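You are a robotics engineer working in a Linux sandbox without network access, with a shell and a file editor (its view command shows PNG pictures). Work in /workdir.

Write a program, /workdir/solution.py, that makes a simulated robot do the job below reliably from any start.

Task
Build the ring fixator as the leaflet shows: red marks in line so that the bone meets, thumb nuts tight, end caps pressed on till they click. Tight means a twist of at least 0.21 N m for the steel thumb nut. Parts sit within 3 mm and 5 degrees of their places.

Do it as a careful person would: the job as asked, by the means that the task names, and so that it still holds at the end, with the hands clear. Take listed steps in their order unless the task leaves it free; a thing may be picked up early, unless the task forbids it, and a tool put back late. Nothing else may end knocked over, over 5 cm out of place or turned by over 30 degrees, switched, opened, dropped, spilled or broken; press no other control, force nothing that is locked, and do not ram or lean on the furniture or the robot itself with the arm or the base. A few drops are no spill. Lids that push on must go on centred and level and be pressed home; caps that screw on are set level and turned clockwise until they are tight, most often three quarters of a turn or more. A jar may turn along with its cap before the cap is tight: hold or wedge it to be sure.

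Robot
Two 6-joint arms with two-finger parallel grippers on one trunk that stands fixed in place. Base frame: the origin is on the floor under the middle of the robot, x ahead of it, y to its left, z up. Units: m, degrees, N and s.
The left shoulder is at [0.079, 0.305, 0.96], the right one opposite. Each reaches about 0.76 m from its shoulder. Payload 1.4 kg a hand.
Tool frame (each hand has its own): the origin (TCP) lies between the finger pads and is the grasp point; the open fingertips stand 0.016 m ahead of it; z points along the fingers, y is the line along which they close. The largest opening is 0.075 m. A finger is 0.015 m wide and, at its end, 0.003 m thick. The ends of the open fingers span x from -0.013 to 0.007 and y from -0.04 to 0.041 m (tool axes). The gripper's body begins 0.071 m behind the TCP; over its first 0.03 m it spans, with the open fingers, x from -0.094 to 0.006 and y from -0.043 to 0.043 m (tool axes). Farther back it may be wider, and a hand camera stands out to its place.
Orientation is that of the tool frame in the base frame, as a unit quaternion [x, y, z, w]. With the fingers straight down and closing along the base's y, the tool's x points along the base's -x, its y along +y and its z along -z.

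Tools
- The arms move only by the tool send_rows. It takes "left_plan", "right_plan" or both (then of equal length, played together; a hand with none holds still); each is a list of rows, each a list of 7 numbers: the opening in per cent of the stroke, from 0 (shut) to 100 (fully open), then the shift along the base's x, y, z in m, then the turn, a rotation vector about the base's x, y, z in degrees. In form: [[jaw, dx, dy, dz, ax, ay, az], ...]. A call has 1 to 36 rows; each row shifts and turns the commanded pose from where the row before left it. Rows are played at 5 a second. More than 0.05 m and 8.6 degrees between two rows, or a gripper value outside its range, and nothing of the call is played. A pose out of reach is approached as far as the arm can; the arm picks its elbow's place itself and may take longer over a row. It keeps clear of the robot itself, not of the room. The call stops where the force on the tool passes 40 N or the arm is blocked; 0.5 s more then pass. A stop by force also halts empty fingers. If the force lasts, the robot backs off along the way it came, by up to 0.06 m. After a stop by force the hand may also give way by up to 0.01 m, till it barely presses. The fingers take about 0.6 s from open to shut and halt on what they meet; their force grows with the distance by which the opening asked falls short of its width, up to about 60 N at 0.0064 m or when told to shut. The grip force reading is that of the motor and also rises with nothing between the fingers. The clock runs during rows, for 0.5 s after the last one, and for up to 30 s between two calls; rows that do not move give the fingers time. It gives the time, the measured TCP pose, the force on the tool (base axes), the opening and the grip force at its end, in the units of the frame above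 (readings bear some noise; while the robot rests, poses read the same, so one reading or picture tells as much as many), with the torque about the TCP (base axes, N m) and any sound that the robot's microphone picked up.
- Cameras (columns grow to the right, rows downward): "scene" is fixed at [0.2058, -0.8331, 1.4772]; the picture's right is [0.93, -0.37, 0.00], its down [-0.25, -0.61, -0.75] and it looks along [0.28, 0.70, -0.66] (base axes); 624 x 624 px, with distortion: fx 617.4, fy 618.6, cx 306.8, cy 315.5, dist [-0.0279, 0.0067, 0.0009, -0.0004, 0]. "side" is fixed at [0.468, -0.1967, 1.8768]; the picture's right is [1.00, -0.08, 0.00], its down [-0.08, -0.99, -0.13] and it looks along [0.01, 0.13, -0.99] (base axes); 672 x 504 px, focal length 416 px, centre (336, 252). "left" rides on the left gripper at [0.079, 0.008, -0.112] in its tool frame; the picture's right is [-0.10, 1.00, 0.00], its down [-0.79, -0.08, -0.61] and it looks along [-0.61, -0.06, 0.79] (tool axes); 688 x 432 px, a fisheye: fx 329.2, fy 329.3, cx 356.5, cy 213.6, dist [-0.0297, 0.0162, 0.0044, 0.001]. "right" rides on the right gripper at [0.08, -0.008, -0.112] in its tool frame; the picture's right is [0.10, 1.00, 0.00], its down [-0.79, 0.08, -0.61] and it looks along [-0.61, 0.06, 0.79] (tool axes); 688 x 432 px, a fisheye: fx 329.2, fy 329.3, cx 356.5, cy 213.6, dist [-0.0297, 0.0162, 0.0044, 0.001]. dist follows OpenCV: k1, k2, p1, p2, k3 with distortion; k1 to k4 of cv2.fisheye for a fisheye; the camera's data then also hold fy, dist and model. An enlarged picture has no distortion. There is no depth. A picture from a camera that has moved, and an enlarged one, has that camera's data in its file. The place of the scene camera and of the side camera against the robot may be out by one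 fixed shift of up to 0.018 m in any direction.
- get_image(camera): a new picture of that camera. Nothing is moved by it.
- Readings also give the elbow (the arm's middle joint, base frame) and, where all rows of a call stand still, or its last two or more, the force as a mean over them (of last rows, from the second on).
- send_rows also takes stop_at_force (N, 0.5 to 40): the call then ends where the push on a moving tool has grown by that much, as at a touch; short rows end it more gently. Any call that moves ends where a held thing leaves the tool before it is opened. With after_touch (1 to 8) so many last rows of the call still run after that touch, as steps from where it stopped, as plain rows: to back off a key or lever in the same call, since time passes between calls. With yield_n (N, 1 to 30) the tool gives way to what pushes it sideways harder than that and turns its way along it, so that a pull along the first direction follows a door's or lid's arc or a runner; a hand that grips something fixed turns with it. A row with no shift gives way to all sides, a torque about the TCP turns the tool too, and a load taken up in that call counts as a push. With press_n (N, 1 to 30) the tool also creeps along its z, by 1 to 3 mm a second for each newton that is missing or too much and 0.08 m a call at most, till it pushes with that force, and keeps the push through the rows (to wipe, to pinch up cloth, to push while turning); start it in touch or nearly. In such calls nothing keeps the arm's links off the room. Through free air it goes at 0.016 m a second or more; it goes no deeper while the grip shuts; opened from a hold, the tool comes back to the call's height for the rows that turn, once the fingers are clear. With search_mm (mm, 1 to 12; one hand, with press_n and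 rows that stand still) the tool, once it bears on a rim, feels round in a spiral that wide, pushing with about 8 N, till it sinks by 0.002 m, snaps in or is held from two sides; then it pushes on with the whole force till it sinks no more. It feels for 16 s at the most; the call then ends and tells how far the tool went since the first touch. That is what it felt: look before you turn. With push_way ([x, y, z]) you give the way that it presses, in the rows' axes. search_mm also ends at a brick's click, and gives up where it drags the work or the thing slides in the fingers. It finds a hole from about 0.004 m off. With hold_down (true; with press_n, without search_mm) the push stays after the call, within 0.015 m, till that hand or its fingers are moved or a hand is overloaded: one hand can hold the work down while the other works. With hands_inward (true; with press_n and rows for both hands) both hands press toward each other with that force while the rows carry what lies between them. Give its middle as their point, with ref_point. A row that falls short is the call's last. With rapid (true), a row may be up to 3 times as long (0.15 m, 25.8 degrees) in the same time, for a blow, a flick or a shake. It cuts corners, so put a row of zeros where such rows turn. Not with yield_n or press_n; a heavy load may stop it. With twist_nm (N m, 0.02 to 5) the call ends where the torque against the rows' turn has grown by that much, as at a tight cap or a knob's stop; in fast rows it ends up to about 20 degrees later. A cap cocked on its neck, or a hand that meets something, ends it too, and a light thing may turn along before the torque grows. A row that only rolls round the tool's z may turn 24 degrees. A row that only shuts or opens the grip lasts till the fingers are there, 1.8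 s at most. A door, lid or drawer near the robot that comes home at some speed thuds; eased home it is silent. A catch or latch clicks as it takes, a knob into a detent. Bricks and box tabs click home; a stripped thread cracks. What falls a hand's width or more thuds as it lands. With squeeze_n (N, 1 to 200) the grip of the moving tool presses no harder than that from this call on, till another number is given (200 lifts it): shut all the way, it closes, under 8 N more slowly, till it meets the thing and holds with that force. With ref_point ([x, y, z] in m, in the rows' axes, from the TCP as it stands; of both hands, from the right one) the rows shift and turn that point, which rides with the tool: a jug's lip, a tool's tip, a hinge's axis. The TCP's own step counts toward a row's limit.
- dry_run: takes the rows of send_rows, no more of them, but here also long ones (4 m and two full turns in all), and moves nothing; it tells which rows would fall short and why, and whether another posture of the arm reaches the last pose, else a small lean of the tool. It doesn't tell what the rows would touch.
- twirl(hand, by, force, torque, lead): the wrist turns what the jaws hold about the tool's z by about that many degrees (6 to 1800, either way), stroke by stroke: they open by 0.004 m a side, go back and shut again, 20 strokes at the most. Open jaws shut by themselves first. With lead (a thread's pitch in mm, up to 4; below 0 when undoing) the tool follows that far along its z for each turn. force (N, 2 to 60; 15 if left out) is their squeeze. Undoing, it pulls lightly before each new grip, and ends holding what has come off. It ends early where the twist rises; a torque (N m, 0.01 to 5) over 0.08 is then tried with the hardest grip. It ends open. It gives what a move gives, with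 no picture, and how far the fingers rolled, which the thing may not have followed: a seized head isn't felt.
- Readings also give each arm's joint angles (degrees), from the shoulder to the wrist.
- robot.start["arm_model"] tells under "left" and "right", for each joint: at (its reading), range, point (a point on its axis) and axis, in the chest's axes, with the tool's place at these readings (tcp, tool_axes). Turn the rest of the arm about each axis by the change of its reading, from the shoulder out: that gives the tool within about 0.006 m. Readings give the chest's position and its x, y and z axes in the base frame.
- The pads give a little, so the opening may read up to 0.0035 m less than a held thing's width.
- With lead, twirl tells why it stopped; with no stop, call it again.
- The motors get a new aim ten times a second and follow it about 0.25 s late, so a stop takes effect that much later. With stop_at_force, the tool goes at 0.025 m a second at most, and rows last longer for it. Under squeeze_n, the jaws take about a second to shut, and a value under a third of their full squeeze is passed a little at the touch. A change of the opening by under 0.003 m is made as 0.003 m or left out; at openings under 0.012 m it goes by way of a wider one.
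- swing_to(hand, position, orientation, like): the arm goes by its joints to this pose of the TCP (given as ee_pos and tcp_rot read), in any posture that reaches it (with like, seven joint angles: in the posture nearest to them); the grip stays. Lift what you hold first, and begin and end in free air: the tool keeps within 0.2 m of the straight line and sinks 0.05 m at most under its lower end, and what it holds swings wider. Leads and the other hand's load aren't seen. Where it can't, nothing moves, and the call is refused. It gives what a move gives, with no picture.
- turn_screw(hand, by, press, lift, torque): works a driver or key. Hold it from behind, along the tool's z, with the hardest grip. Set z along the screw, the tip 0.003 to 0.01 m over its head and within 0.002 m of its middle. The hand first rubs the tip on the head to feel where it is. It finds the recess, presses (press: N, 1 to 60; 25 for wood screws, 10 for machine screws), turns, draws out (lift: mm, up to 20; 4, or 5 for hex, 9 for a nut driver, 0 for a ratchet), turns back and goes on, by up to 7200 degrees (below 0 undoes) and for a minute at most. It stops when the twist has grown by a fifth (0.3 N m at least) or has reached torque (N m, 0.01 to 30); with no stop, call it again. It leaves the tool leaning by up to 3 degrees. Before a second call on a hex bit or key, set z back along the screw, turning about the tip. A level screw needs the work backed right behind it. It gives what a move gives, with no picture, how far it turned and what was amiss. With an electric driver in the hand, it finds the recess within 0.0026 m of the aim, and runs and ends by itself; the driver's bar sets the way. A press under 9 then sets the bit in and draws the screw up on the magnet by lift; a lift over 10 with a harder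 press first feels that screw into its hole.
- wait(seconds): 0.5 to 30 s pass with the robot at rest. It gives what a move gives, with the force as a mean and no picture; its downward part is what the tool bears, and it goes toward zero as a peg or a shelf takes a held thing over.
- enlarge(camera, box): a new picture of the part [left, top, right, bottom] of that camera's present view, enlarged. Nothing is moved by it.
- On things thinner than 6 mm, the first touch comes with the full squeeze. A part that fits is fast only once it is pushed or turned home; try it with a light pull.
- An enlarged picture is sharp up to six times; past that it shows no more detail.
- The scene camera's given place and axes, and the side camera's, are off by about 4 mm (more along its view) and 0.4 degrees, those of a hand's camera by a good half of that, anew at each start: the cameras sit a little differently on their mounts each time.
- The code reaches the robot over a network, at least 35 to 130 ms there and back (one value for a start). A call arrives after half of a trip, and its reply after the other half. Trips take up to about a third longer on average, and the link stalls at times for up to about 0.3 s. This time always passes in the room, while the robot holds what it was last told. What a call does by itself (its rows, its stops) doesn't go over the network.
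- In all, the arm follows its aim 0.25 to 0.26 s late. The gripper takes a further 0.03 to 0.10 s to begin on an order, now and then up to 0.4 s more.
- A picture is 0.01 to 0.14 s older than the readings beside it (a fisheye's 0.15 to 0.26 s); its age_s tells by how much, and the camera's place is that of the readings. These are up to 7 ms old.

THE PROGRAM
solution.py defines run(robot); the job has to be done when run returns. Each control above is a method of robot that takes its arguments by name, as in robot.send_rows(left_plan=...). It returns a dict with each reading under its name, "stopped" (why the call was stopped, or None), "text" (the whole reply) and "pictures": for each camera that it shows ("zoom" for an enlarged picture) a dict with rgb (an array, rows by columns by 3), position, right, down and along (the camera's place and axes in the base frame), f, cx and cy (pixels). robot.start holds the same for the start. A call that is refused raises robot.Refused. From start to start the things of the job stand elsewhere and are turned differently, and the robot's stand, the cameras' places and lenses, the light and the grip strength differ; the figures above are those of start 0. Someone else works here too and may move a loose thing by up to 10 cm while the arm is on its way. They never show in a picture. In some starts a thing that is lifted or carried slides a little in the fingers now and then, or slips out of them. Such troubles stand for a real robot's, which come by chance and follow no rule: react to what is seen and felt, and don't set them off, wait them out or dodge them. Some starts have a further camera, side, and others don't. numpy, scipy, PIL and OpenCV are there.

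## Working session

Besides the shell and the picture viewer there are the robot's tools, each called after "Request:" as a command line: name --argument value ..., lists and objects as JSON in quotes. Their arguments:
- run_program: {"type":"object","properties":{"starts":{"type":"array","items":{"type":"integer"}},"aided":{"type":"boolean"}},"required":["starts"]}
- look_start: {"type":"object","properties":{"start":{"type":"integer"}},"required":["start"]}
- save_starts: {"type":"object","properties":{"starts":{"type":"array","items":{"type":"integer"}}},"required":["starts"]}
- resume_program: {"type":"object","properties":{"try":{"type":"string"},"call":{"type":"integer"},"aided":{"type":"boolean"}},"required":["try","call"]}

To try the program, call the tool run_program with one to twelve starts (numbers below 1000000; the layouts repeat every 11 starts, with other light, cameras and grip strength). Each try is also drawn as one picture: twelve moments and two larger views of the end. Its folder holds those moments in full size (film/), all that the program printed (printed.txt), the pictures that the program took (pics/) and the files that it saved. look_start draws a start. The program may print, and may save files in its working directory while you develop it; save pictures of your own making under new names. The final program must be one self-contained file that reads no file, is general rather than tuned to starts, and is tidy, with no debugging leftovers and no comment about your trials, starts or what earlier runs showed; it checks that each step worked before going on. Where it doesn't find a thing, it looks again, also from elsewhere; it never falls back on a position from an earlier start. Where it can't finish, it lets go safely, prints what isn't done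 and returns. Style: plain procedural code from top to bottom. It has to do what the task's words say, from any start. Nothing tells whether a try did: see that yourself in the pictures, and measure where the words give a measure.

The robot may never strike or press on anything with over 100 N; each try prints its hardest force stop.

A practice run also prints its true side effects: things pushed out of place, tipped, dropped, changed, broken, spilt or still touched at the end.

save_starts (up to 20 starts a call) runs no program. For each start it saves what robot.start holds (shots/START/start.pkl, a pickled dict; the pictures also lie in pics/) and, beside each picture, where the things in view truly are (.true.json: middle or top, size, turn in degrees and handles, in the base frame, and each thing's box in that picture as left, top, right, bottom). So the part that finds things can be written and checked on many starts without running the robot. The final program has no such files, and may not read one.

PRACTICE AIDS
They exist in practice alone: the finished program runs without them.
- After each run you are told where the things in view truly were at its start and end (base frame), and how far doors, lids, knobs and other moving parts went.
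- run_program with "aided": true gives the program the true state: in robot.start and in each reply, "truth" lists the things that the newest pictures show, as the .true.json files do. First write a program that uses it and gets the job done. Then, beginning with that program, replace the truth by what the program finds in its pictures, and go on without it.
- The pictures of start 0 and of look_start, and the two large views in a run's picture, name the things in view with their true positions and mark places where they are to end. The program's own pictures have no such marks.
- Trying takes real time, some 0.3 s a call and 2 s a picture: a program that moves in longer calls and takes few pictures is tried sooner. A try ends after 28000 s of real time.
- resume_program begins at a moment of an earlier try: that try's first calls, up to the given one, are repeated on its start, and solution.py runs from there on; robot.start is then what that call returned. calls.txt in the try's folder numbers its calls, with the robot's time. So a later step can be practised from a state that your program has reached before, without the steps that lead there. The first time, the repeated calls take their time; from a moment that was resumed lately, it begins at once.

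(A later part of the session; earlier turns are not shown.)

```bash
cd /workdir && cat src/30_cam* src/40_move* src/50_plan*
```

```text
# ---------------------------------------------------------------- cameras

def camera_pose(pic):
    u, _, v = np.linalg.svd(np.array([pic['right'], pic['down'], pic['along']], float).T)
    return pose(u @ v, pic['position'])


def to_pixels(pic, X):
    """X: points in the camera's axes."""
    x, y, z = X[..., 0], X[..., 1], X[..., 2]
    if pic.get('model') == 'fisheye':
        k = pic['dist']
        r = np.hypot(x, y) + 1e-12
        t = np.minimum(np.arctan2(r, z), 1.5)
        t2 = t * t
        s = t * (1 + t2 * (k[0] + t2 * (k[1] + t2 * (k[2] + t2 * k[3])))) / r
    else:
        s = 1 / np.maximum(z, 1e-3)
    return np.stack([pic['cx'] + pic['f'] * x * s, pic['cy'] + pic.get('fy', pic['f']) * y * s], -1)


def project(pic, X):
    return to_pixels(pic, apply(inv(pic['pose']), X))


def inside(pic, uv, margin=2):
    height, width = pic['rgb'].shape[:2]
    return (uv[..., 0] > margin) & (uv[..., 1] > margin) & (uv[..., 0] < width - 1 - margin) & (uv[..., 1] < height - 1 - margin)


def sample(image, uv, border=cv2.BORDER_REPLICATE):
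    flat = np.asarray(uv, np.float32).reshape(-1, 1, 2)
    values = [cv2.remap(image, flat[i:i + 30000], None, cv2.INTER_LINEAR, borderMode=border) for i in range(0, len(flat), 30000)]
    return np.concatenate(values).reshape(uv.shape[:-1] + image.shape[2:])


def gripper_blocks(opening):
    """The fingers, body, motor and camera as convex blocks: their corners in the tool's axes."""
    blocks = []
    for side in (-1, 1):
        cuts = [[[x, side * (opening / 2 + y), z] for x in (back, 0.006) for y in (0, thick)] for z, back, thick in FINGER_CUTS]
        blocks += [a + b for a, b in zip(cuts, cuts[1:])]
    wide = max(0.043, opening / 2 + 0.028)
    blocks.append([[x, y, z] for x in (-0.095, 0.008) for y in (-wide, wide) for z in (-0.058, -0.08)])
    blocks.append([polar(0.03, a, z) - [WRIST_TO_TCP[0], 0, 0] for a in np.arange(12) * np.pi / 6 for z in (-0.08, -0.21)])
    return [np.array(b) for b in blocks]


def cover(pic, blocks):
    """Marks the blocks (corners in the base frame) as parts of the picture that show nothing of use."""
    for block in blocks:
        X = apply(inv(pic['pose']), block)
        X = X[X[:, 2] > 0.01]
        if len(X) > 2:
            between = (X[:, None] + X[None]).reshape(-1, 3) / 2
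            cv2.fillConvexPoly(pic['covered'], cv2.convexHull(np.clip(to_pixels(pic, between), -9000, 9000).astype(np.int32)), 1)


def prepare(job, arm, pic):
    """Adds the camera's true pose, a smoothed copy and the part that grippers hide."""
    pic = dict(pic, read=camera_pose(pic) @ inv(arm['mount']))
    pic['tool'] = true_pose(arm, pic['read'])
    pic['pose'] = pic['tool'] @ mount(arm)
    pic['soft'] = cv2.GaussianBlur(np.sqrt(pic['rgb'].astype(np.float32) / 255 + 0.02), (0, 0), 0.8)
    pic['covered'] = np.zeros(pic['rgb'].shape[:2], np.uint8)
    cover(pic, [apply(pic['tool'], b) for b in gripper_blocks(arm['opening'])[:-1]])
    grow = 2 * int(pic['f'] * arm['doubt']) + 1
    pic['covered'] = cv2.dilate(pic['covered'], cv2.getStructuringElement(cv2.MORPH_ELLIPSE, (grow, grow)))
    return pic


def photo(job, arm, X=None, spare=12):
    """A picture from the hand's camera: all of its view, or enlarged to the points X."""
    if X is None:
        return prepare(job, arm, job['robot'].get_image(camera=arm['hand'])['pictures'][arm['hand']])
    height, width = arm['lens']['rgb'].shape[:2]
    uv = to_pixels(arm['lens'], apply(inv(tool(arm) @ mount(arm)), X)).reshape(-1, 2)
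    uv = np.clip(uv, 0, [width, height])
    half = int(np.clip(np.ptp(uv, axis=0).max() / 2 + spare, 58, height / 2))
    u, v = np.clip((uv.min(0) + uv.max(0)) / 2, half, [width - half, height - half]).astype(int).tolist()
    reply = job['robot'].enlarge(camera=arm['hand'], box=[u - half, v - half, u + half, v + half])
    return prepare(job, arm, reply['pictures']['zoom'])


# ---------------------------------------------------------------- moving

def play(job, arm, poses, **options):
    """Sends the hand through these poses (as they are to read), one to a row."""
    rows, last = [], arm['aim']
    for T in poses:
        shift, turn = T[:3, 3] - last[:3, 3], logr(T[:3, :3] @ last[:3, :3].T) / DEG
        n = 1 + int(max(np.linalg.norm(shift) / 0.048, np.linalg.norm(turn) / 8.4))
        rows += [np.r_[np.clip(100 * arm['jaw'] / STROKE, 0, 100), shift / n, turn / n].tolist()] * n
        last = T
    lag = arm['read'][:3, 3] - arm['aim'][:3, 3]
    for T in poses[:-1]:
        if np.linalg.norm(T[:3, 3] - last[:3, 3]) > 0.008:
            follow_slack(arm, shifted(T, lag))
    for i in range(0, len(rows), 36):
        reply = take_readings(job, job['robot'].send_rows(**{arm['hand'] + '_plan': rows[i:i + 36]}, **options))
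        arm['heard'] += str(reply.get('heard', ''))
        stopped = reply['stopped'] or any('out of reach' in key for key in reply) and 'out of reach'
        arm['aim'] = arm['read'] if stopped else last
        if arm['load'] is not None and arm['opening'] < PARTS[arm['load']['kind']]['width'] / 3:
            arm.update(held=None, load=None)
            raise Mishap('the part has slipped out of the fingers')
        if stopped:
            raise Mishap('the %s arm was stopped (%s)' % (arm['hand'], stopped))


def between(A, B, k):
    return pose(rotv(k * logr(B[:3, :3] @ A[:3, :3].T)) @ A[:3, :3], A[:3, 3] + k * (B[:3, 3] - A[:3, 3]))


def paced(path, step):
    """The path cut into rows of at most that length, gentler at both ends."""
    gaps = [max(np.linalg.norm(B[:3, 3] - A[:3, 3]) / step, np.linalg.norm(logr(B[:3, :3] @ A[:3, :3].T)) / (7.5 * DEG), 1e-6)
            for A, B in zip(path, path[1:])]
    along = np.r_[0, np.cumsum(gaps)]
    sizes = np.ones(1) if along[-1] < 0.5 else np.r_[0.5, np.ones(int(np.ceil(max(along[-1] - 1, 0)))), 0.5]
    marks = np.interp(np.cumsum(sizes) / sizes.sum() * along[-1], along, np.arange(len(path)))
    return [between(path[i], path[i + 1], m - i) for m in marks for i in [min(int(m), len(path) - 2)]]


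def command(arm, T, force=np.zeros(3)):
    """What to ask for, so that the tool comes to the true pose T, or, held up there, pushes its load with that force."""
    q = ik(arm, read_for(arm, T))
    read, points, axes = chain(arm, q)
    point = apply(read, GRIP_POINT if arm['held'] is None else arm['held'][:3, 3])
    weight = 0 if arm['load'] is None else PARTS[arm['load']['kind']].get('weight', 0.1)
    return fk(arm, q + arm['trim'] + np.cross(axes, point - points) @ (force + weight * UP) / STIFFNESS)


def glide(job, arm, T, step=0.02, rest=1):
    """Moves the tool straight to the true pose T."""
    goal = command(arm, T)
    play(job, arm, paced([arm['aim'], goal], step) + [goal] * rest)


def approach(job, arm, T):
    """Comes down to the true pose T, always from the same side, so that the joints' play and friction come out alike each time."""
    aside = np.cross(UP, unit((T[:3, 3] - arm['root']) * [1, 1, 0])) * arm['side']
    goal = command(dict(arm, slack=arm['side']), T)
    steps = [shifted(goal, s * aside + z * UP) for s, z in ((0.0035, 0.008), (0.002, 0.006), (0.0007, 0.004), (0, 0.002), (0, 0))]
    play(job, arm, paced([arm['aim'], steps[0]], 0.012) + steps)


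def settle(job, arm, T, across=0.0007, along=0.001, tries=4):
    """Approaches T, and trims the command until the tool rests there, within these bounds sideways and in height."""
    point = GRIP_POINT if arm['held'] is None else arm['held'][:3, 3]
    for _ in range(tries):
        approach(job, arm, T)
        off = apply(T, point) - apply(tool(arm), point)
        if np.hypot(*off[:2]) < across and abs(off[2]) < along:
            return True
        arm['trim'] = np.clip(arm['trim'] + 0.8 * (ik(arm, T) - ik(arm, tool(arm))), -TRIM_LIMIT, TRIM_LIMIT)
    return False


def set_jaw(job, arm, width, rows=3, **options):
    arm['jaw'] = width
    play(job, arm, [arm['aim']] * rows, **options)


def reachable(arm, T):
    """The commanded pose T, drawn in as far as the arm needs."""
    inward = unit((arm['root'] - T[:3, 3]) * [1, 1, 0])
    for _ in range(80):
        q = ik(arm, T)
        if q[2] > JOINT_RANGE[0, 2] + 3 * DEG and q[3] < JOINT_RANGE[1, 3]:
            break
        T = shifted(T, 0.002 * inward)
    return fk(arm, np.clip(q, *JOINT_RANGE))


def headroom(job, arm, T):
    """How far the tool has to rise from T for the hand and its load to pass over the rods."""
    load = [] if arm['load'] is None else blocks_of(arm['load']['kind'], arm['held'])
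    return max(0, job['table'] + ROD_TOP + 0.022 - apply(T, np.vstack(gripper_blocks(OPEN) + CAMERA_BLOCKS + load))[:, 2].min())


def go_over(job, arm, T, rest):
    """Takes the tool up, across and down to the true pose T."""
    goal = reachable(arm, command(arm, T))
    up, down = ([reachable(arm, shifted(P, UP * z)) for z in np.linspace(0, headroom(job, arm, true_pose(arm, P)), 7)]
                for P in (arm['aim'], goal))
    qa, qb = ik(arm, up[-1]), ik(arm, down[-1])
    across = []
    for k in np.linspace(0, 1, 25):
        P = fk(arm, qa + k * (qb - qa))
        across.append(reachable(arm, shifted(P, UP * max(0, (1 - k) * up[-1][2, 3] + k * down[-1][2, 3] - P[2, 3]))))
    play(job, arm, paced([arm['aim']] + up[1:] + across + down[::-1], 0.035) + [goal] * rest)


def park(job, arm):
    heading = arm['side'] * 70 * DEG
    T = grip_pose(arm['root'] + polar(0.3, heading, 0.03), heading, 15 * DEG)
    if np.linalg.norm(tool(arm)[:3, 3] - T[:3, 3]) > 0.05:
        go_over(job, arm, T, 0)


def travel(job, arm, T, rest=2):
    """Goes over to T once the other arm is out of the way."""
    park(job, job['arms']['left' if arm['hand'] == 'right' else 'right'])
    go_over(job, arm, T, rest)


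# ---------------------------------------------------------------- room for the hand

CAMERA_BLOCKS = [np.array([[0.088, y, -0.123] + rotv([0, -37 * DEG, 0]) @ [x, 0, z]
                           for x in (-0.013, 0.013) for y in (-0.021, 0.021) for z in (-0.014, 0.014)]),
                 np.array([[x, y + s * x / 10, z] for x in (-0.016, 0.088) for y, s in ((-0.006, -1), (0.006, 1)) for z in (-0.11, -0.128)])]
CELL, MAP_ORIGIN, MAP_SHAPE = 0.002, np.array([-0.25, -0.1]), (160, 101)
HEADINGS = np.arange(-150, 151, 3) * DEG
TILTS = np.arange(15, 66, 5) * DEG
GAPE, EASE = 0.014, 0.007
EASY = 18
UNDERSIDES = {}


def underside(tilt, opening):
    """A map of how high the hand's underside is over its grip point, with a margin all round; heading along the first axis."""
    key = round(tilt, 3), round(opening, 3)
    if key not in UNDERSIDES:
        cells = MAP_ORIGIN + CELL * np.indices(MAP_SHAPE).reshape(2, -1).T
        heights = np.ones(len(cells))
        for block in gripper_blocks(opening) + CAMERA_BLOCKS:
            planes = ConvexHull(apply(grip_pose(np.zeros(3), 0.0, tilt + 1e-3) @ twist([0, 0, 0, 1e-3, 0, 0]), block)).equations
            z = -(cells @ planes[:, :2].T + planes[:, 3] - 0.001) / np.where(np.abs(planes[:, 2]) < 1e-9, 1e-9, planes[:, 2])
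            low, high = z[:, planes[:, 2] <= -1e-9].max(1), z[:, planes[:, 2] > -1e-9].min(1)
            heights = np.where(low <= high, np.minimum(heights, low), heights)
        heights = cv2.erode(heights.reshape(MAP_SHAPE), cv2.getStructuringElement(cv2.MORPH_ELLIPSE, (3, 3)))
        UNDERSIDES[key] = np.pad(heights[1:-1, 1:-1] - 0.002, 1, constant_values=1)
    return UNDERSIDES[key]


def disc(centre, r, top, r_in=0.0):
    """Points that cover the top of a disc or ring."""
    radii = np.linspace(r_in, r, int((r - r_in) / 0.007) + 2)
    return np.vstack([polar(s, np.linspace(0, 2 * np.pi, int(s * 1400) + 2), top) for s in radii]) + centre


def tops(thing):
    kind, p = thing['kind'], thing['pose'][:3, 3]
    part = PARTS[kind]
    if 'ring' in kind:
        bolts = apply(thing['pose'], polar(0.06, np.array(part['bolts']) * DEG))
        return np.vstack([disc(p, 0.07, RING_T, 0.05), disc(p, part['width'] / 2, part['height'])] + [disc(b, 0.005, 0.0115) for b in bolts])
    return disc(p, part['r'], part['height'])


def obstacles(job, but=None):
    """Points on the tops of everything that stands on the table."""
    base = job['base']
    points = [disc(p, ROD_R, ROD_TOP) for p in apply(base, RODS)] + [disc(base[:3, 3], 0.071, BASE_RING_Z + 0.006, 0.05)]
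    points += [tops(thing) for thing in job['things'] if thing is not but]
    points += [disc(T[:3, 3], 0.075, 0, 0.045) for T in job['stands']]
    return np.vstack(points)


def lowest_grip(job, p, tilt, opening, points):
    """For each heading, how low the grip point may come over the place p."""
    d = points[np.hypot(*(points - p)[:, :2].T) < 0.26] - np.r_[p[:2], 0]
    d = np.vstack([d, [0, 0, -9]])
    c, s = np.cos(HEADINGS)[:, None], np.sin(HEADINGS)[:, None]
    i = np.clip(np.rint((c * d[:, 0] + s * d[:, 1] - MAP_ORIGIN[0]) / CELL).astype(int), 0, MAP_SHAPE[0] - 1)
    j = np.clip(np.rint((c * d[:, 1] - s * d[:, 0] - MAP_ORIGIN[1]) / CELL).astype(int), 0, MAP_SHAPE[1] - 1)
    under = underside(tilt, opening)
    return np.maximum((d[:, 2] - under[i, j]).max(1), job['table'] + TRAY_T - under[:90].min())


def reach(arm, p, tilt, rise):
    """The arm's least leeway on the way from p up by rise, for each heading."""
    return np.minimum(leeway(arm, grip_pose(p, HEADINGS, tilt)), leeway(arm, grip_pose(p + UP * rise, HEADINGS, tilt)))


def seat_of(job, kind, rod):
    """The pose in which a part is to end; rings have no rod of their own."""
    return job['base'] @ upright((0 if rod is None else RODS[rod]) + UP * PARTS[kind]['seat'])


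def strain(leeways):
    """A cost for each heading: for joints near their limits, and for a hand that comes from behind."""
    costs = 2 * np.maximum(15 - leeways / DEG, 0) - 0.03 * np.minimum(leeways / DEG, 40) + 0.2 * np.maximum(np.abs(HEADINGS) / DEG - 100, 0)
    return np.where(leeways > 0, costs, np.inf)


def cramped(free):
    """A cost for headings that lie next to blocked ones."""
    return sum(1.0 - np.minimum(np.roll(free, k), np.roll(free, -k)) for k in (1, 2, 3))


def picking_costs(job, arm, thing, tilt, points):
    part = PARTS[thing['kind']]
    p = apply(thing['pose'], UP * part['grip'])
    free = lowest_grip(job, p, tilt, part['width'] + GAPE, points) <= p[2]
    return np.where(free, strain(reach(arm, p, tilt, 0.04)) + cramped(free), np.inf)


def placing_costs(job, arm, kind, rod, tilt, points):
    """For each heading: its cost, and how far above its seat the part has to be let go."""
    part = PARTS[kind]
    p = apply(seat_of(job, kind, rod), UP * part['grip'])
    drops = np.maximum(lowest_grip(job, p, tilt, part['width'] + EASE, points) - p[2], 0)
    travel_on_rod = ROD_TOP - part['seat']
    costs = strain(reach(arm, p, tilt, travel_on_rod + 0.015)) + part['care'] * drops + cramped(drops < drops.min() + 0.01)
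    return np.where(drops < max(travel_on_rod - 0.02, 1e-4), costs, np.inf), drops


def choose(job, things, rod):
    """The easiest way to bring one of these things to its place with one hand, or None."""
    best = dict(cost=np.inf)
    for thing in things:
        points = obstacles(job, thing)
        for tilt in TILTS:
            for arm in job['arms'].values():
                picks = picking_costs(job, arm, thing, tilt, points)
                places, drops = placing_costs(job, arm, thing['kind'], rod, tilt, points)
                if rod is None:
                    turn = wrap(yaw_of(thing['pose']) - yaw_of(job['base']))
                    picks = np.nan_to_num(np.interp(HEADINGS + turn, HEADINGS, picks), nan=np.inf, posinf=np.inf)
                    i = j = np.argmin(picks + places)
                else:
                    i, j, turn = picks.argmin(), places.argmin(), 0
                cost = picks[i] + places[j] + 0.15 * abs(tilt / DEG - 35)
                if cost < best['cost']:
                    best = dict(cost=cost, thing=thing, arm=arm, tilt=tilt, pick=HEADINGS[i] + turn, place=HEADINGS[j], drop=drops[j])
    return best if best['cost'] < np.inf else None
```

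```bash
cd /workdir && cat src/55_models* src/60_vis* src/65_find*
```

```text
# ---------------------------------------------------------------- the parts' edges

def circle(r, z, n, centre=np.zeros(3), eye=None, side=1, least=0.0):
    """With an eye, only the arc whose outer (side 1) or inner (side -1) wall faces it."""
    a = (np.arange(n) + 0.5) * 2 * np.pi / n
    X = centre + polar(r, a, z)
    keep = slice(None) if eye is None else side * ((eye - X) * polar(1, a)).sum(1) > least * np.linalg.norm(eye - X, axis=1)
    return X[keep], polar(1, a + np.pi / 2)[keep]


def segment(a, b, n):
    a, b = np.asarray(a, float), np.asarray(b, float)
    return a + ((np.arange(n) + 0.5) / n)[:, None] * (b - a), np.tile(unit(b - a), (n, 1))


def join(parts):
    return np.vstack([p[0] for p in parts]), np.vstack([p[1] for p in parts])


def raised(edges, p):
    def model(eye):
        X, along = edges(eye - p)
        return X + p, along
    return model


def combined(models, bone):
    """Several models as one, less what the bone (its radius and top) hides."""
    def model(eye):
        X, along = join([(np.zeros((0, 3)),) * 2] + [edges(eye) for edges in models])
        d = eye - X
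        nearest = X + d * np.clip(-(X * d)[:, :2].sum(1) / (d * d)[:, :2].sum(1), 0, 1)[:, None]
        keep = (np.hypot(*nearest[:, :2].T) > bone[0]) | (nearest[:, 2] > bone[1])
        return X[keep], along[keep]
    return model


def flanks(r, z0, z1, n, eye, centre=np.zeros(3)):
    d = eye - centre
    toward, aside = np.arctan2(d[1], d[0]), np.arccos(min(r / np.hypot(d[0], d[1]), 1))
    return join([segment(centre + polar(r, a, z0), centre + polar(r, a, z1), n) for a in (toward - aside, toward + aside)])


def tube(r, z0, z1, eye, bore=0.0):
    parts = [flanks(r, z0, z1, max(6, int((z1 - z0) / 0.0012)), eye)]
    for z, facing in ((z0, eye[2] < z0), (z1, eye[2] > z1)):
        parts.append(circle(r, z, 40, eye=None if facing else eye))
    if bore and eye[2] > z1 + 0.1 * np.linalg.norm(eye):
        parts.append(circle(bore, z1, 20))
    return join(parts)


def ring_edges(eye, z=RING_T):
    """z: the height of the ring's upper face."""
    parts = []
    for r, side in ((0.07, 1), (0.0499, -1)):
        parts += [circle(r, z, 120), circle(r, z - RING_T, 120, eye=eye, side=side, least=0.2)]
    for a in range(15, 360, 15):
        if a % 90 and a not in (30, 150, 210, 330):
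            parts.append(circle(0.0037 if a % 120 == 0 else 0.00172, z, 8, polar(0.06, a * DEG)))
    parts += [segment([-0.051, y, z], [-0.069, y, z], 10) for y in (-0.007, 0.007)]
    return join(parts)


def rod_edges(eye, rod, above=BASE_RING_Z):
    parts = [flanks(ROD_R, above, ROD_TOP - 0.001, max(6, int((ROD_TOP - above) / 0.003)), eye, rod),
             circle(0.002, ROD_TOP, 12, rod, None if eye[2] > ROD_TOP else eye)]
    if above < THREAD_Z:
        parts.append(circle(ROD_R, THREAD_Z, 16, rod, eye))
    return join(parts)


def base_edges(eye):
    corners = np.array([[1, 1, 1], [-1, 1, 1], [-1, -1, 1], [1, -1, 1]]) * [0.0838, 0.0892, 0.0115]
    return join([ring_edges(eye, BASE_RING_Z)] + [segment(corners[i], corners[i - 1], 20) for i in range(4)]
                + [rod_edges(eye, rod) for rod in RODS])


def knurl(r, z, eye=None):
    """The zigzag round a thumb nut; with an eye, only its near side."""
    corners = polar(r * np.where(np.arange(49) % 2, 0.946, 1), np.arange(49) * np.pi / 24, z)
    X, along = join([segment(a, b, 2) for a, b in zip(corners, corners[1:])])
    keep = slice(None) if eye is None else X @ unit(eye * [1, 1, 0]) > 0.3 * r
    return X[keep], along[keep]


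def nut_edges(eye):
    toward, aside = np.arctan2(eye[1], eye[0]), np.arccos(min(0.014 / np.hypot(eye[0], eye[1]), 1))
    teeth = [np.round((toward + side * aside) / TOOTH) * TOOTH for side in (-1, 1)]
    parts = [knurl(0.014, 0.0055, eye), knurl(0.014, 0.0145, eye)] + [segment(polar(0.014, a, 0.0055), polar(0.014, a, 0.0145), 12) for a in teeth]
    if eye[2] > 0.015 + 0.06 * np.linalg.norm(eye):
        parts += [knurl(0.0135, 0.015), circle(0.00316, 0.015, 24)]
    return join(parts)


def cap_edges(eye):
    return join([flanks(0.007, 0, 0.013, 14, eye), circle(0.007, 0, 40, eye=eye), circle(0.007, 0.013, 40, eye=eye),
                 circle(0.004, 0.016, 24, eye=None if eye[2] > 0.016 else eye)])


def part_edges(kind):
    part = PARTS[kind]
    special = {'blue ring': ring_edges, 'gold ring': ring_edges, 'thumb nut': nut_edges, 'end cap': cap_edges}
    return special.get(kind, lambda eye: tube(part['r'], 0, part['height'], eye, part['bore']))


# ---------------------------------------------------------------- laying a model's edges on a picture
# A model is a function of the eye's place (in the model's axes) that gives points on its visible edges and their directions.

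def image_edges(pic, C, edges):
    """The usable edge points of a model at C (in the camera's axes), their pixels and their normals there."""
    X, along = edges(inv(C)[:3, 3])
    uv = to_pixels(pic, apply(C, X))
    d = to_pixels(pic, apply(C, X + 1e-4 * along)) - uv
    d /= np.linalg.norm(d, axis=1)[:, None] + 1e-12
    keep = inside(pic, uv) & (apply(C, X)[:, 2] > 0.02) & (sample(pic['covered'], uv) == 0)
    return X[keep], uv[keep], np.c_[-d[keep, 1], d[keep, 0]]


def nearest_edges(pic, uv, normals, half):
    """How far along each normal the likeliest edge within half pixels lies, and how strong it is."""
    steps = np.arange(-half - 2, half + 3)
    along = np.c_[normals[:, 1], -normals[:, 0]]
    profile = sum(sample(pic['soft'], (uv + k * along)[:, None] + steps[:, None] * normals[:, None]) for k in range(-2, 3))
    slope = np.linalg.norm(profile[:, 2:] - profile[:, :-2], axis=2) / 10
    a, b, c = slope[:, :-2], slope[:, 1:-1], slope[:, 2:]
    offsets = steps[2:-2] + np.clip(0.5 * (a - c) / np.minimum(a - 2 * b + c, -1e-9), -1, 1)
    score = np.where((b >= a) & (b > c) & (b > 0.004), np.sqrt(b) * np.exp(-0.5 * (offsets / (0.6 * half)) ** 2), 0)
    i, k = np.arange(len(uv)), score.argmax(1)
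    return offsets[i, k], np.where(score[i, k] > 0, b[i, k], 0)


def fit(pics, T, edges, spread, halves=(12, 8, 5, 3, 2, 2), prior=None):
    """Refines the model's pose T, which is known to within spread of prior; also gives the share of its edges that were met."""
    prior, stiff = T if prior is None else prior, np.asarray(spread, float) ** -2
    for half in halves:
        rows = [np.zeros((0, 8))]
        for pic in pics:
            C = inv(pic['pose']) @ T
            X, uv, normals = image_edges(pic, C, edges)
            if len(X):
                moves = [((to_pixels(pic, apply(C @ twist(e), X)) - uv) * normals).sum(1) / 1e-5 for e in np.eye(6) * 1e-5]
                rows.append(np.stack(moves + list(nearest_edges(pic, uv, normals, half)), 1))
        rows = np.vstack(rows)
        if len(rows) < 12:
            return T, 0.0
        J, off, strength, x = rows[:, :6], rows[:, 6], rows[:, 7], np.zeros(6)
        for scale in np.maximum(half * np.array([1, 0.6, 0.4, 0.3]), 0.6):
            w = np.minimum(strength / 0.015, 1) / (1 + ((off - J @ x) / scale) ** 2) ** 2 / (1 + half / 3)
            x = np.linalg.solve(J.T @ (J * w[:, None]) + np.diag(stiff), J.T @ (w * off) + stiff * untwist(inv(T) @ prior))
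        T = T @ twist(x)
    return T, np.mean((strength > 0) & (np.abs(off - J @ x) < 1.2))


def edge_field(image, floor=0.01):
    """The direction of the edge at each pixel as a doubled angle, of length one where the edge is clear."""
    gx, gy = cv2.Sobel(image, -1, 1, 0, scale=0.125), cv2.Sobel(image, -1, 0, 1, scale=0.125)
    xx, yy, xy = (gx * gx).sum(2), (gy * gy).sum(2), (gx * gy).sum(2)
    return cv2.GaussianBlur(np.dstack([xx - yy, 2 * xy]), (0, 0), 1) / (cv2.GaussianBlur(xx + yy, (0, 0), 1)[..., None] + floor ** 2)


def field_of(pic):
    if 'field' not in pic:
        pic['field'] = edge_field(pic['soft']) * (pic['covered'] == 0)[..., None]
    return pic['field']


def doubled(normals):
    return np.float32(np.c_[normals[:, 0] ** 2 - normals[:, 1] ** 2, 2 * normals[:, 0] * normals[:, 1]])


def agreement(pic, T, edges):
    """How well the picture's edges lie along those of the model at T."""
    X, uv, normals = image_edges(pic, inv(pic['pose']) @ T, edges)
    return 0.0 if len(X) < 12 else (sample(field_of(pic), uv) * doubled(normals)).sum(1).mean()


def slide(pic, T, edges, reach, scales=(1,), blur=1.5):
    """Shifts the model across the picture, by up to reach pixels, to where its edges agree best; also gives that agreement."""
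    C = inv(pic['pose']) @ T
    X, uv, normals = image_edges(pic, C, edges)
    if len(X) < 12:
        return T, 0.0
    pad, size = reach + 120, 2 * reach + 1
    field = cv2.copyMakeBorder(cv2.GaussianBlur(field_of(pic), (0, 0), blur), pad, pad, pad, pad, cv2.BORDER_CONSTANT)
    middle = apply(C, X.mean(0))
    centre, best = to_pixels(pic, middle), (-np.inf,)
    for scale in scales:
        corners = np.rint(centre + (uv - centre) * scale).astype(int) + pad - reach
        scores = sum(field[v:v + size, u:u + size] @ d for (u, v), d in zip(corners, doubled(normals))) / len(uv)
        best = max(best, (scores.max(), scale) + np.unravel_index(scores.argmax(), scores.shape))
    score, scale, v, u = best
    moved = middle
    for _ in range(4):
        miss = centre + [u - reach, v - reach] - to_pixels(pic, moved)
        moved = unit(moved + np.r_[miss, 0] * moved[2] / pic['f']) * np.linalg.norm(middle) / scale
    return pic['pose'] @ shifted(C, moved - middle), score


def top_view(pic, centre, half, cell):
    """The picture as seen from above on the level plane through centre: the places, their colours and which are in view."""
    axis = np.arange(-half, half + cell / 2, cell)
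    X = centre + np.stack(np.meshgrid(axis, axis, 0), -1)[:, :, 0]
    C = apply(inv(pic['pose']), X)
    uv = to_pixels(pic, C)
    return X, sample(pic['soft'], uv), inside(pic, uv) & (C[..., 2] > 0.03) & (sample(pic['covered'], uv) == 0)


def colour_names(soft):
    """For colours taken from a picture's smoothed copy: which of them go by which name."""
    hsv = cv2.cvtColor(np.float32(soft ** 2 - 0.02).clip(0, 1).reshape(-1, 1, 3), cv2.COLOR_RGB2HSV).reshape(soft.shape)
    hue, rich, light = hsv[..., 0], hsv[..., 1], hsv[..., 2]
    return dict(red=((hue < 15) | (hue > 330)) & (rich > 0.33) & (light > 0.3),
                orange=(hue > 16) & (hue < 45) & (rich > 0.55) & (light > 0.35),
                gold=(hue > 34) & (hue < 70) & (rich > 0.25) & (light > 0.35),
                green=(hue > 105) & (hue < 175) & (rich > 0.4) & (light > 0.1),
                blue=(hue > 185) & (hue < 250) & (rich > 0.33) & (light > 0.25),
                grey=(rich < 0.25) & (light < 0.8) | (light < 0.2),
                dark=(rich < 0.45) & (light < 0.4) | (light < 0.12),
                pale=(rich < 0.25) & (light > 0.25))


# ---------------------------------------------------------------- finding the base and learning the arms' errors

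def view_pose(target, heading, steep, distance, below, roll=0.0):
    """A tool pose from which the camera looks down at target at that steepness and sees it so far below the fingers."""
    R = grip_pose(np.zeros(3), heading, (90 - steep + below - 37.6) * DEG)[:3, :3] @ turns(2, roll * DEG)
    eye = target - distance * polar(np.cos(steep * DEG), heading, -np.sin(steep * DEG))
    return pose(R, eye - R @ [0.079, 0, -0.112])


def bearing(arm, p):
    return np.arctan2(*(p - arm['root'])[1::-1])


def find_view(job, arm, target, heading, steep, distance, below=16, roll=0):
    """A pose for looking at target, as near to the one asked as the arm allows, or None."""
    aside = wrap(heading - bearing(arm, target))
    changes = itertools.product((0, 0.2, 0.4, 0.7, 1), (0, -6, 6, -12, 12, -18, 18, -24, 24), np.arange(0, 0.25, 0.025))
    for k, more, back in sorted(changes, key=lambda c: 0.5 * c[0] * abs(aside) / DEG + abs(c[1]) + 250 * c[2]):
        view = view_pose(target, heading - k * aside, np.clip(steep + more, 16, 80), distance + back, below, roll)
        lift = headroom(job, arm, view)
        if lift < 0.07 and leeway(arm, shifted(view, UP * lift)) > 7 * DEG:
            return shifted(view, UP * lift)
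    return None


def look_at(job, arm, *view):
    T = find_view(job, arm, *view)
    try:
        if T is not None:
            travel(job, arm, T)
    except Mishap:
        return False
    return T is not None


def round_scores(field, colour, cell, radii, band):
    """At each place of a top view: how well circles of these radii meet its edges, times the colour's share of the band between two radii."""
    x, y = np.meshgrid(*[np.arange(-(n := int(max(radii) / cell) + 5), n + 1) * cell] * 2)
    r, a = np.hypot(x, y), np.arctan2(y, x)
    rims = sum(np.exp(-0.5 * ((r - s) / (1.25 * cell)) ** 2) for s in radii)
    band = np.float32((r >= band[0]) & (r < band[1]))
    edges = sum(cv2.filter2D(field[..., i], -1, np.float32(rims * f(2 * a) / rims.sum())) for i, f in enumerate((np.cos, np.sin)))
    return edges * cv2.filter2D(np.float32(colour), -1, band / band.sum())


def ring_guesses(pic, colour, centre, half, scales):
    """For each scale, the best ring of that colour on the level plane through centre: its upper face's pose, turned by its red mark."""
    X, view, seen = top_view(pic, centre, half, 0.002)
    names, eye, guesses = colour_names(view), pic['pose'][:3, 3], []
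    field = edge_field(view, 0.02) * cv2.erode(np.uint8(seen), np.ones((5, 5)))[..., None]
    for scale in scales:
        scores = round_scores(field, names[colour] & seen, 0.002, (0.05 * scale, 0.07 * scale), (0.06 * scale - 0.007, 0.06 * scale + 0.007))
        middle = X[np.unravel_index(scores.argmax(), scores.shape)]
        mark = X[names['red'] & seen & (np.abs(np.linalg.norm(X - middle, axis=2) - scale * 0.06) < 0.012)]
        if scores.max() > 0.2 and len(mark) >= 8:
            away = middle - np.median(mark, axis=0)
            guesses.append((scores.max(), upright(eye + (middle - eye) / scale, np.arctan2(away[1], away[0]))))
    return [T for _, T in sorted(guesses, key=lambda guess: -guess[0])]


def base_outline(base):
    return apply(base, np.vstack([polar(0.085, np.arange(8) * np.pi / 4, 0.02), RODS + UP * ROD_TOP]))


def sight_base(pic, guesses):
    """The bare base's pose as this picture shows it, or None."""
    best = None, 0.6
    for guess in guesses:
        found, _ = slide(pic, guess, base_edges, 50, (0.96, 0.98, 1, 1.02, 1.04), 2.5)
        best = max(best, fit([pic], found, base_edges, [0.01] * 3 + [0.05] * 3, (24, 16, 12, 12, 8, 8, 5, 3, 2, 2)), key=lambda found: found[1])
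        if best[1] > 0.8:
            break
    return best[0]


def base_guesses(pic, near, half):
    rings = ring_guesses(pic, 'grey', np.r_[near[:2], TABLE_GUESS + BASE_RING_Z], half, (0.88, 0.92, 0.96, 1, 1.04, 1.08, 1.12))
    return [shifted(ring, -UP * BASE_RING_Z) for ring in rings]


def learn_errors(job, arm, sightings, base_is_known):
    """Fits the arm's errors, and if need be the base's place, to sightings: (reading, slack, base in the camera's axes)."""
    guess = job['base']

    def base_of(x):
        return guess if base_is_known else guess @ upright(x[25:28], x[28])

    def misses(x):
        rows = []
        for read, slack, seen in sightings:
            trial = dict(arm, errors=x[:25], slack=slack)
            rows.append(untwist(inv(true_pose(trial, read)) @ base_of(x) @ inv(seen) @ inv(mount(trial))))
        rows = np.array(rows) / ([0.0003] * 3 + [0.0015] * 3)
        rows /= (1 + (rows ** 2).sum(1, keepdims=True) / 60) ** 0.25
        return np.r_[rows.ravel(), (x[:25] - ERROR_MEAN) / ERROR_SPREAD, x[25:] / 0.1]

    x = least_squares(misses, np.r_[arm['errors'], np.zeros(4)], x_scale=0.001, max_nfev=15).x
    arm['errors'], job['base'] = x[:25], base_of(x)
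    job['table'] = job['base'][2, 3]


def search_base(job, arm):
    """Looks over the table until the base shows, and gives its rough pose as the hand's camera has it."""
    for x, y in ((0.52, 0.04), (0.52, 0.25), (0.52, -0.2), (0.64, 0.0), (0.42, 0.0)):
        target = np.array([x, y, TABLE_GUESS + BASE_RING_Z])
        if look_at(job, arm, target, 0.6 * bearing(arm, target), 55, 0.44):
            guesses = base_guesses(photo(job, arm), target, 0.36)
            if guesses:
                return min(guesses, key=lambda T: abs(T[2, 3] - TABLE_GUESS))
    raise Unfinished('the base is not in sight')


def calibrate(job, arm):
    """Looks at the base from all sides, and learns from that where the hand and its camera truly are."""
    base_is_known, sightings = job['base'] is not None, []
    if not base_is_known:
        job['base'] = search_base(job, arm)
    for aside, steep, distance, below, roll in CALIBRATION_VIEWS:
        target = apply(job['base'], UP * 0.06)
        if not look_at(job, arm, target, bearing(arm, target) + aside * DEG, steep, distance, below, roll):
            continue
        guesses = (base_guesses(photo(job, arm), target, 0.16) if len(sightings) < 2 else []) + [job['base']]
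        pic = photo(job, arm, base_outline(guesses[0]))
        found = sight_base(pic, guesses)
        if found is not None:
            sightings.append((pic['read'], arm['slack'], inv(pic['pose']) @ found))
            learn_errors(job, arm, sightings, base_is_known)
    if len(sightings) < 5:
        raise Unfinished('the base could not be seen well enough')
    arm['doubt'] = 0.012
```

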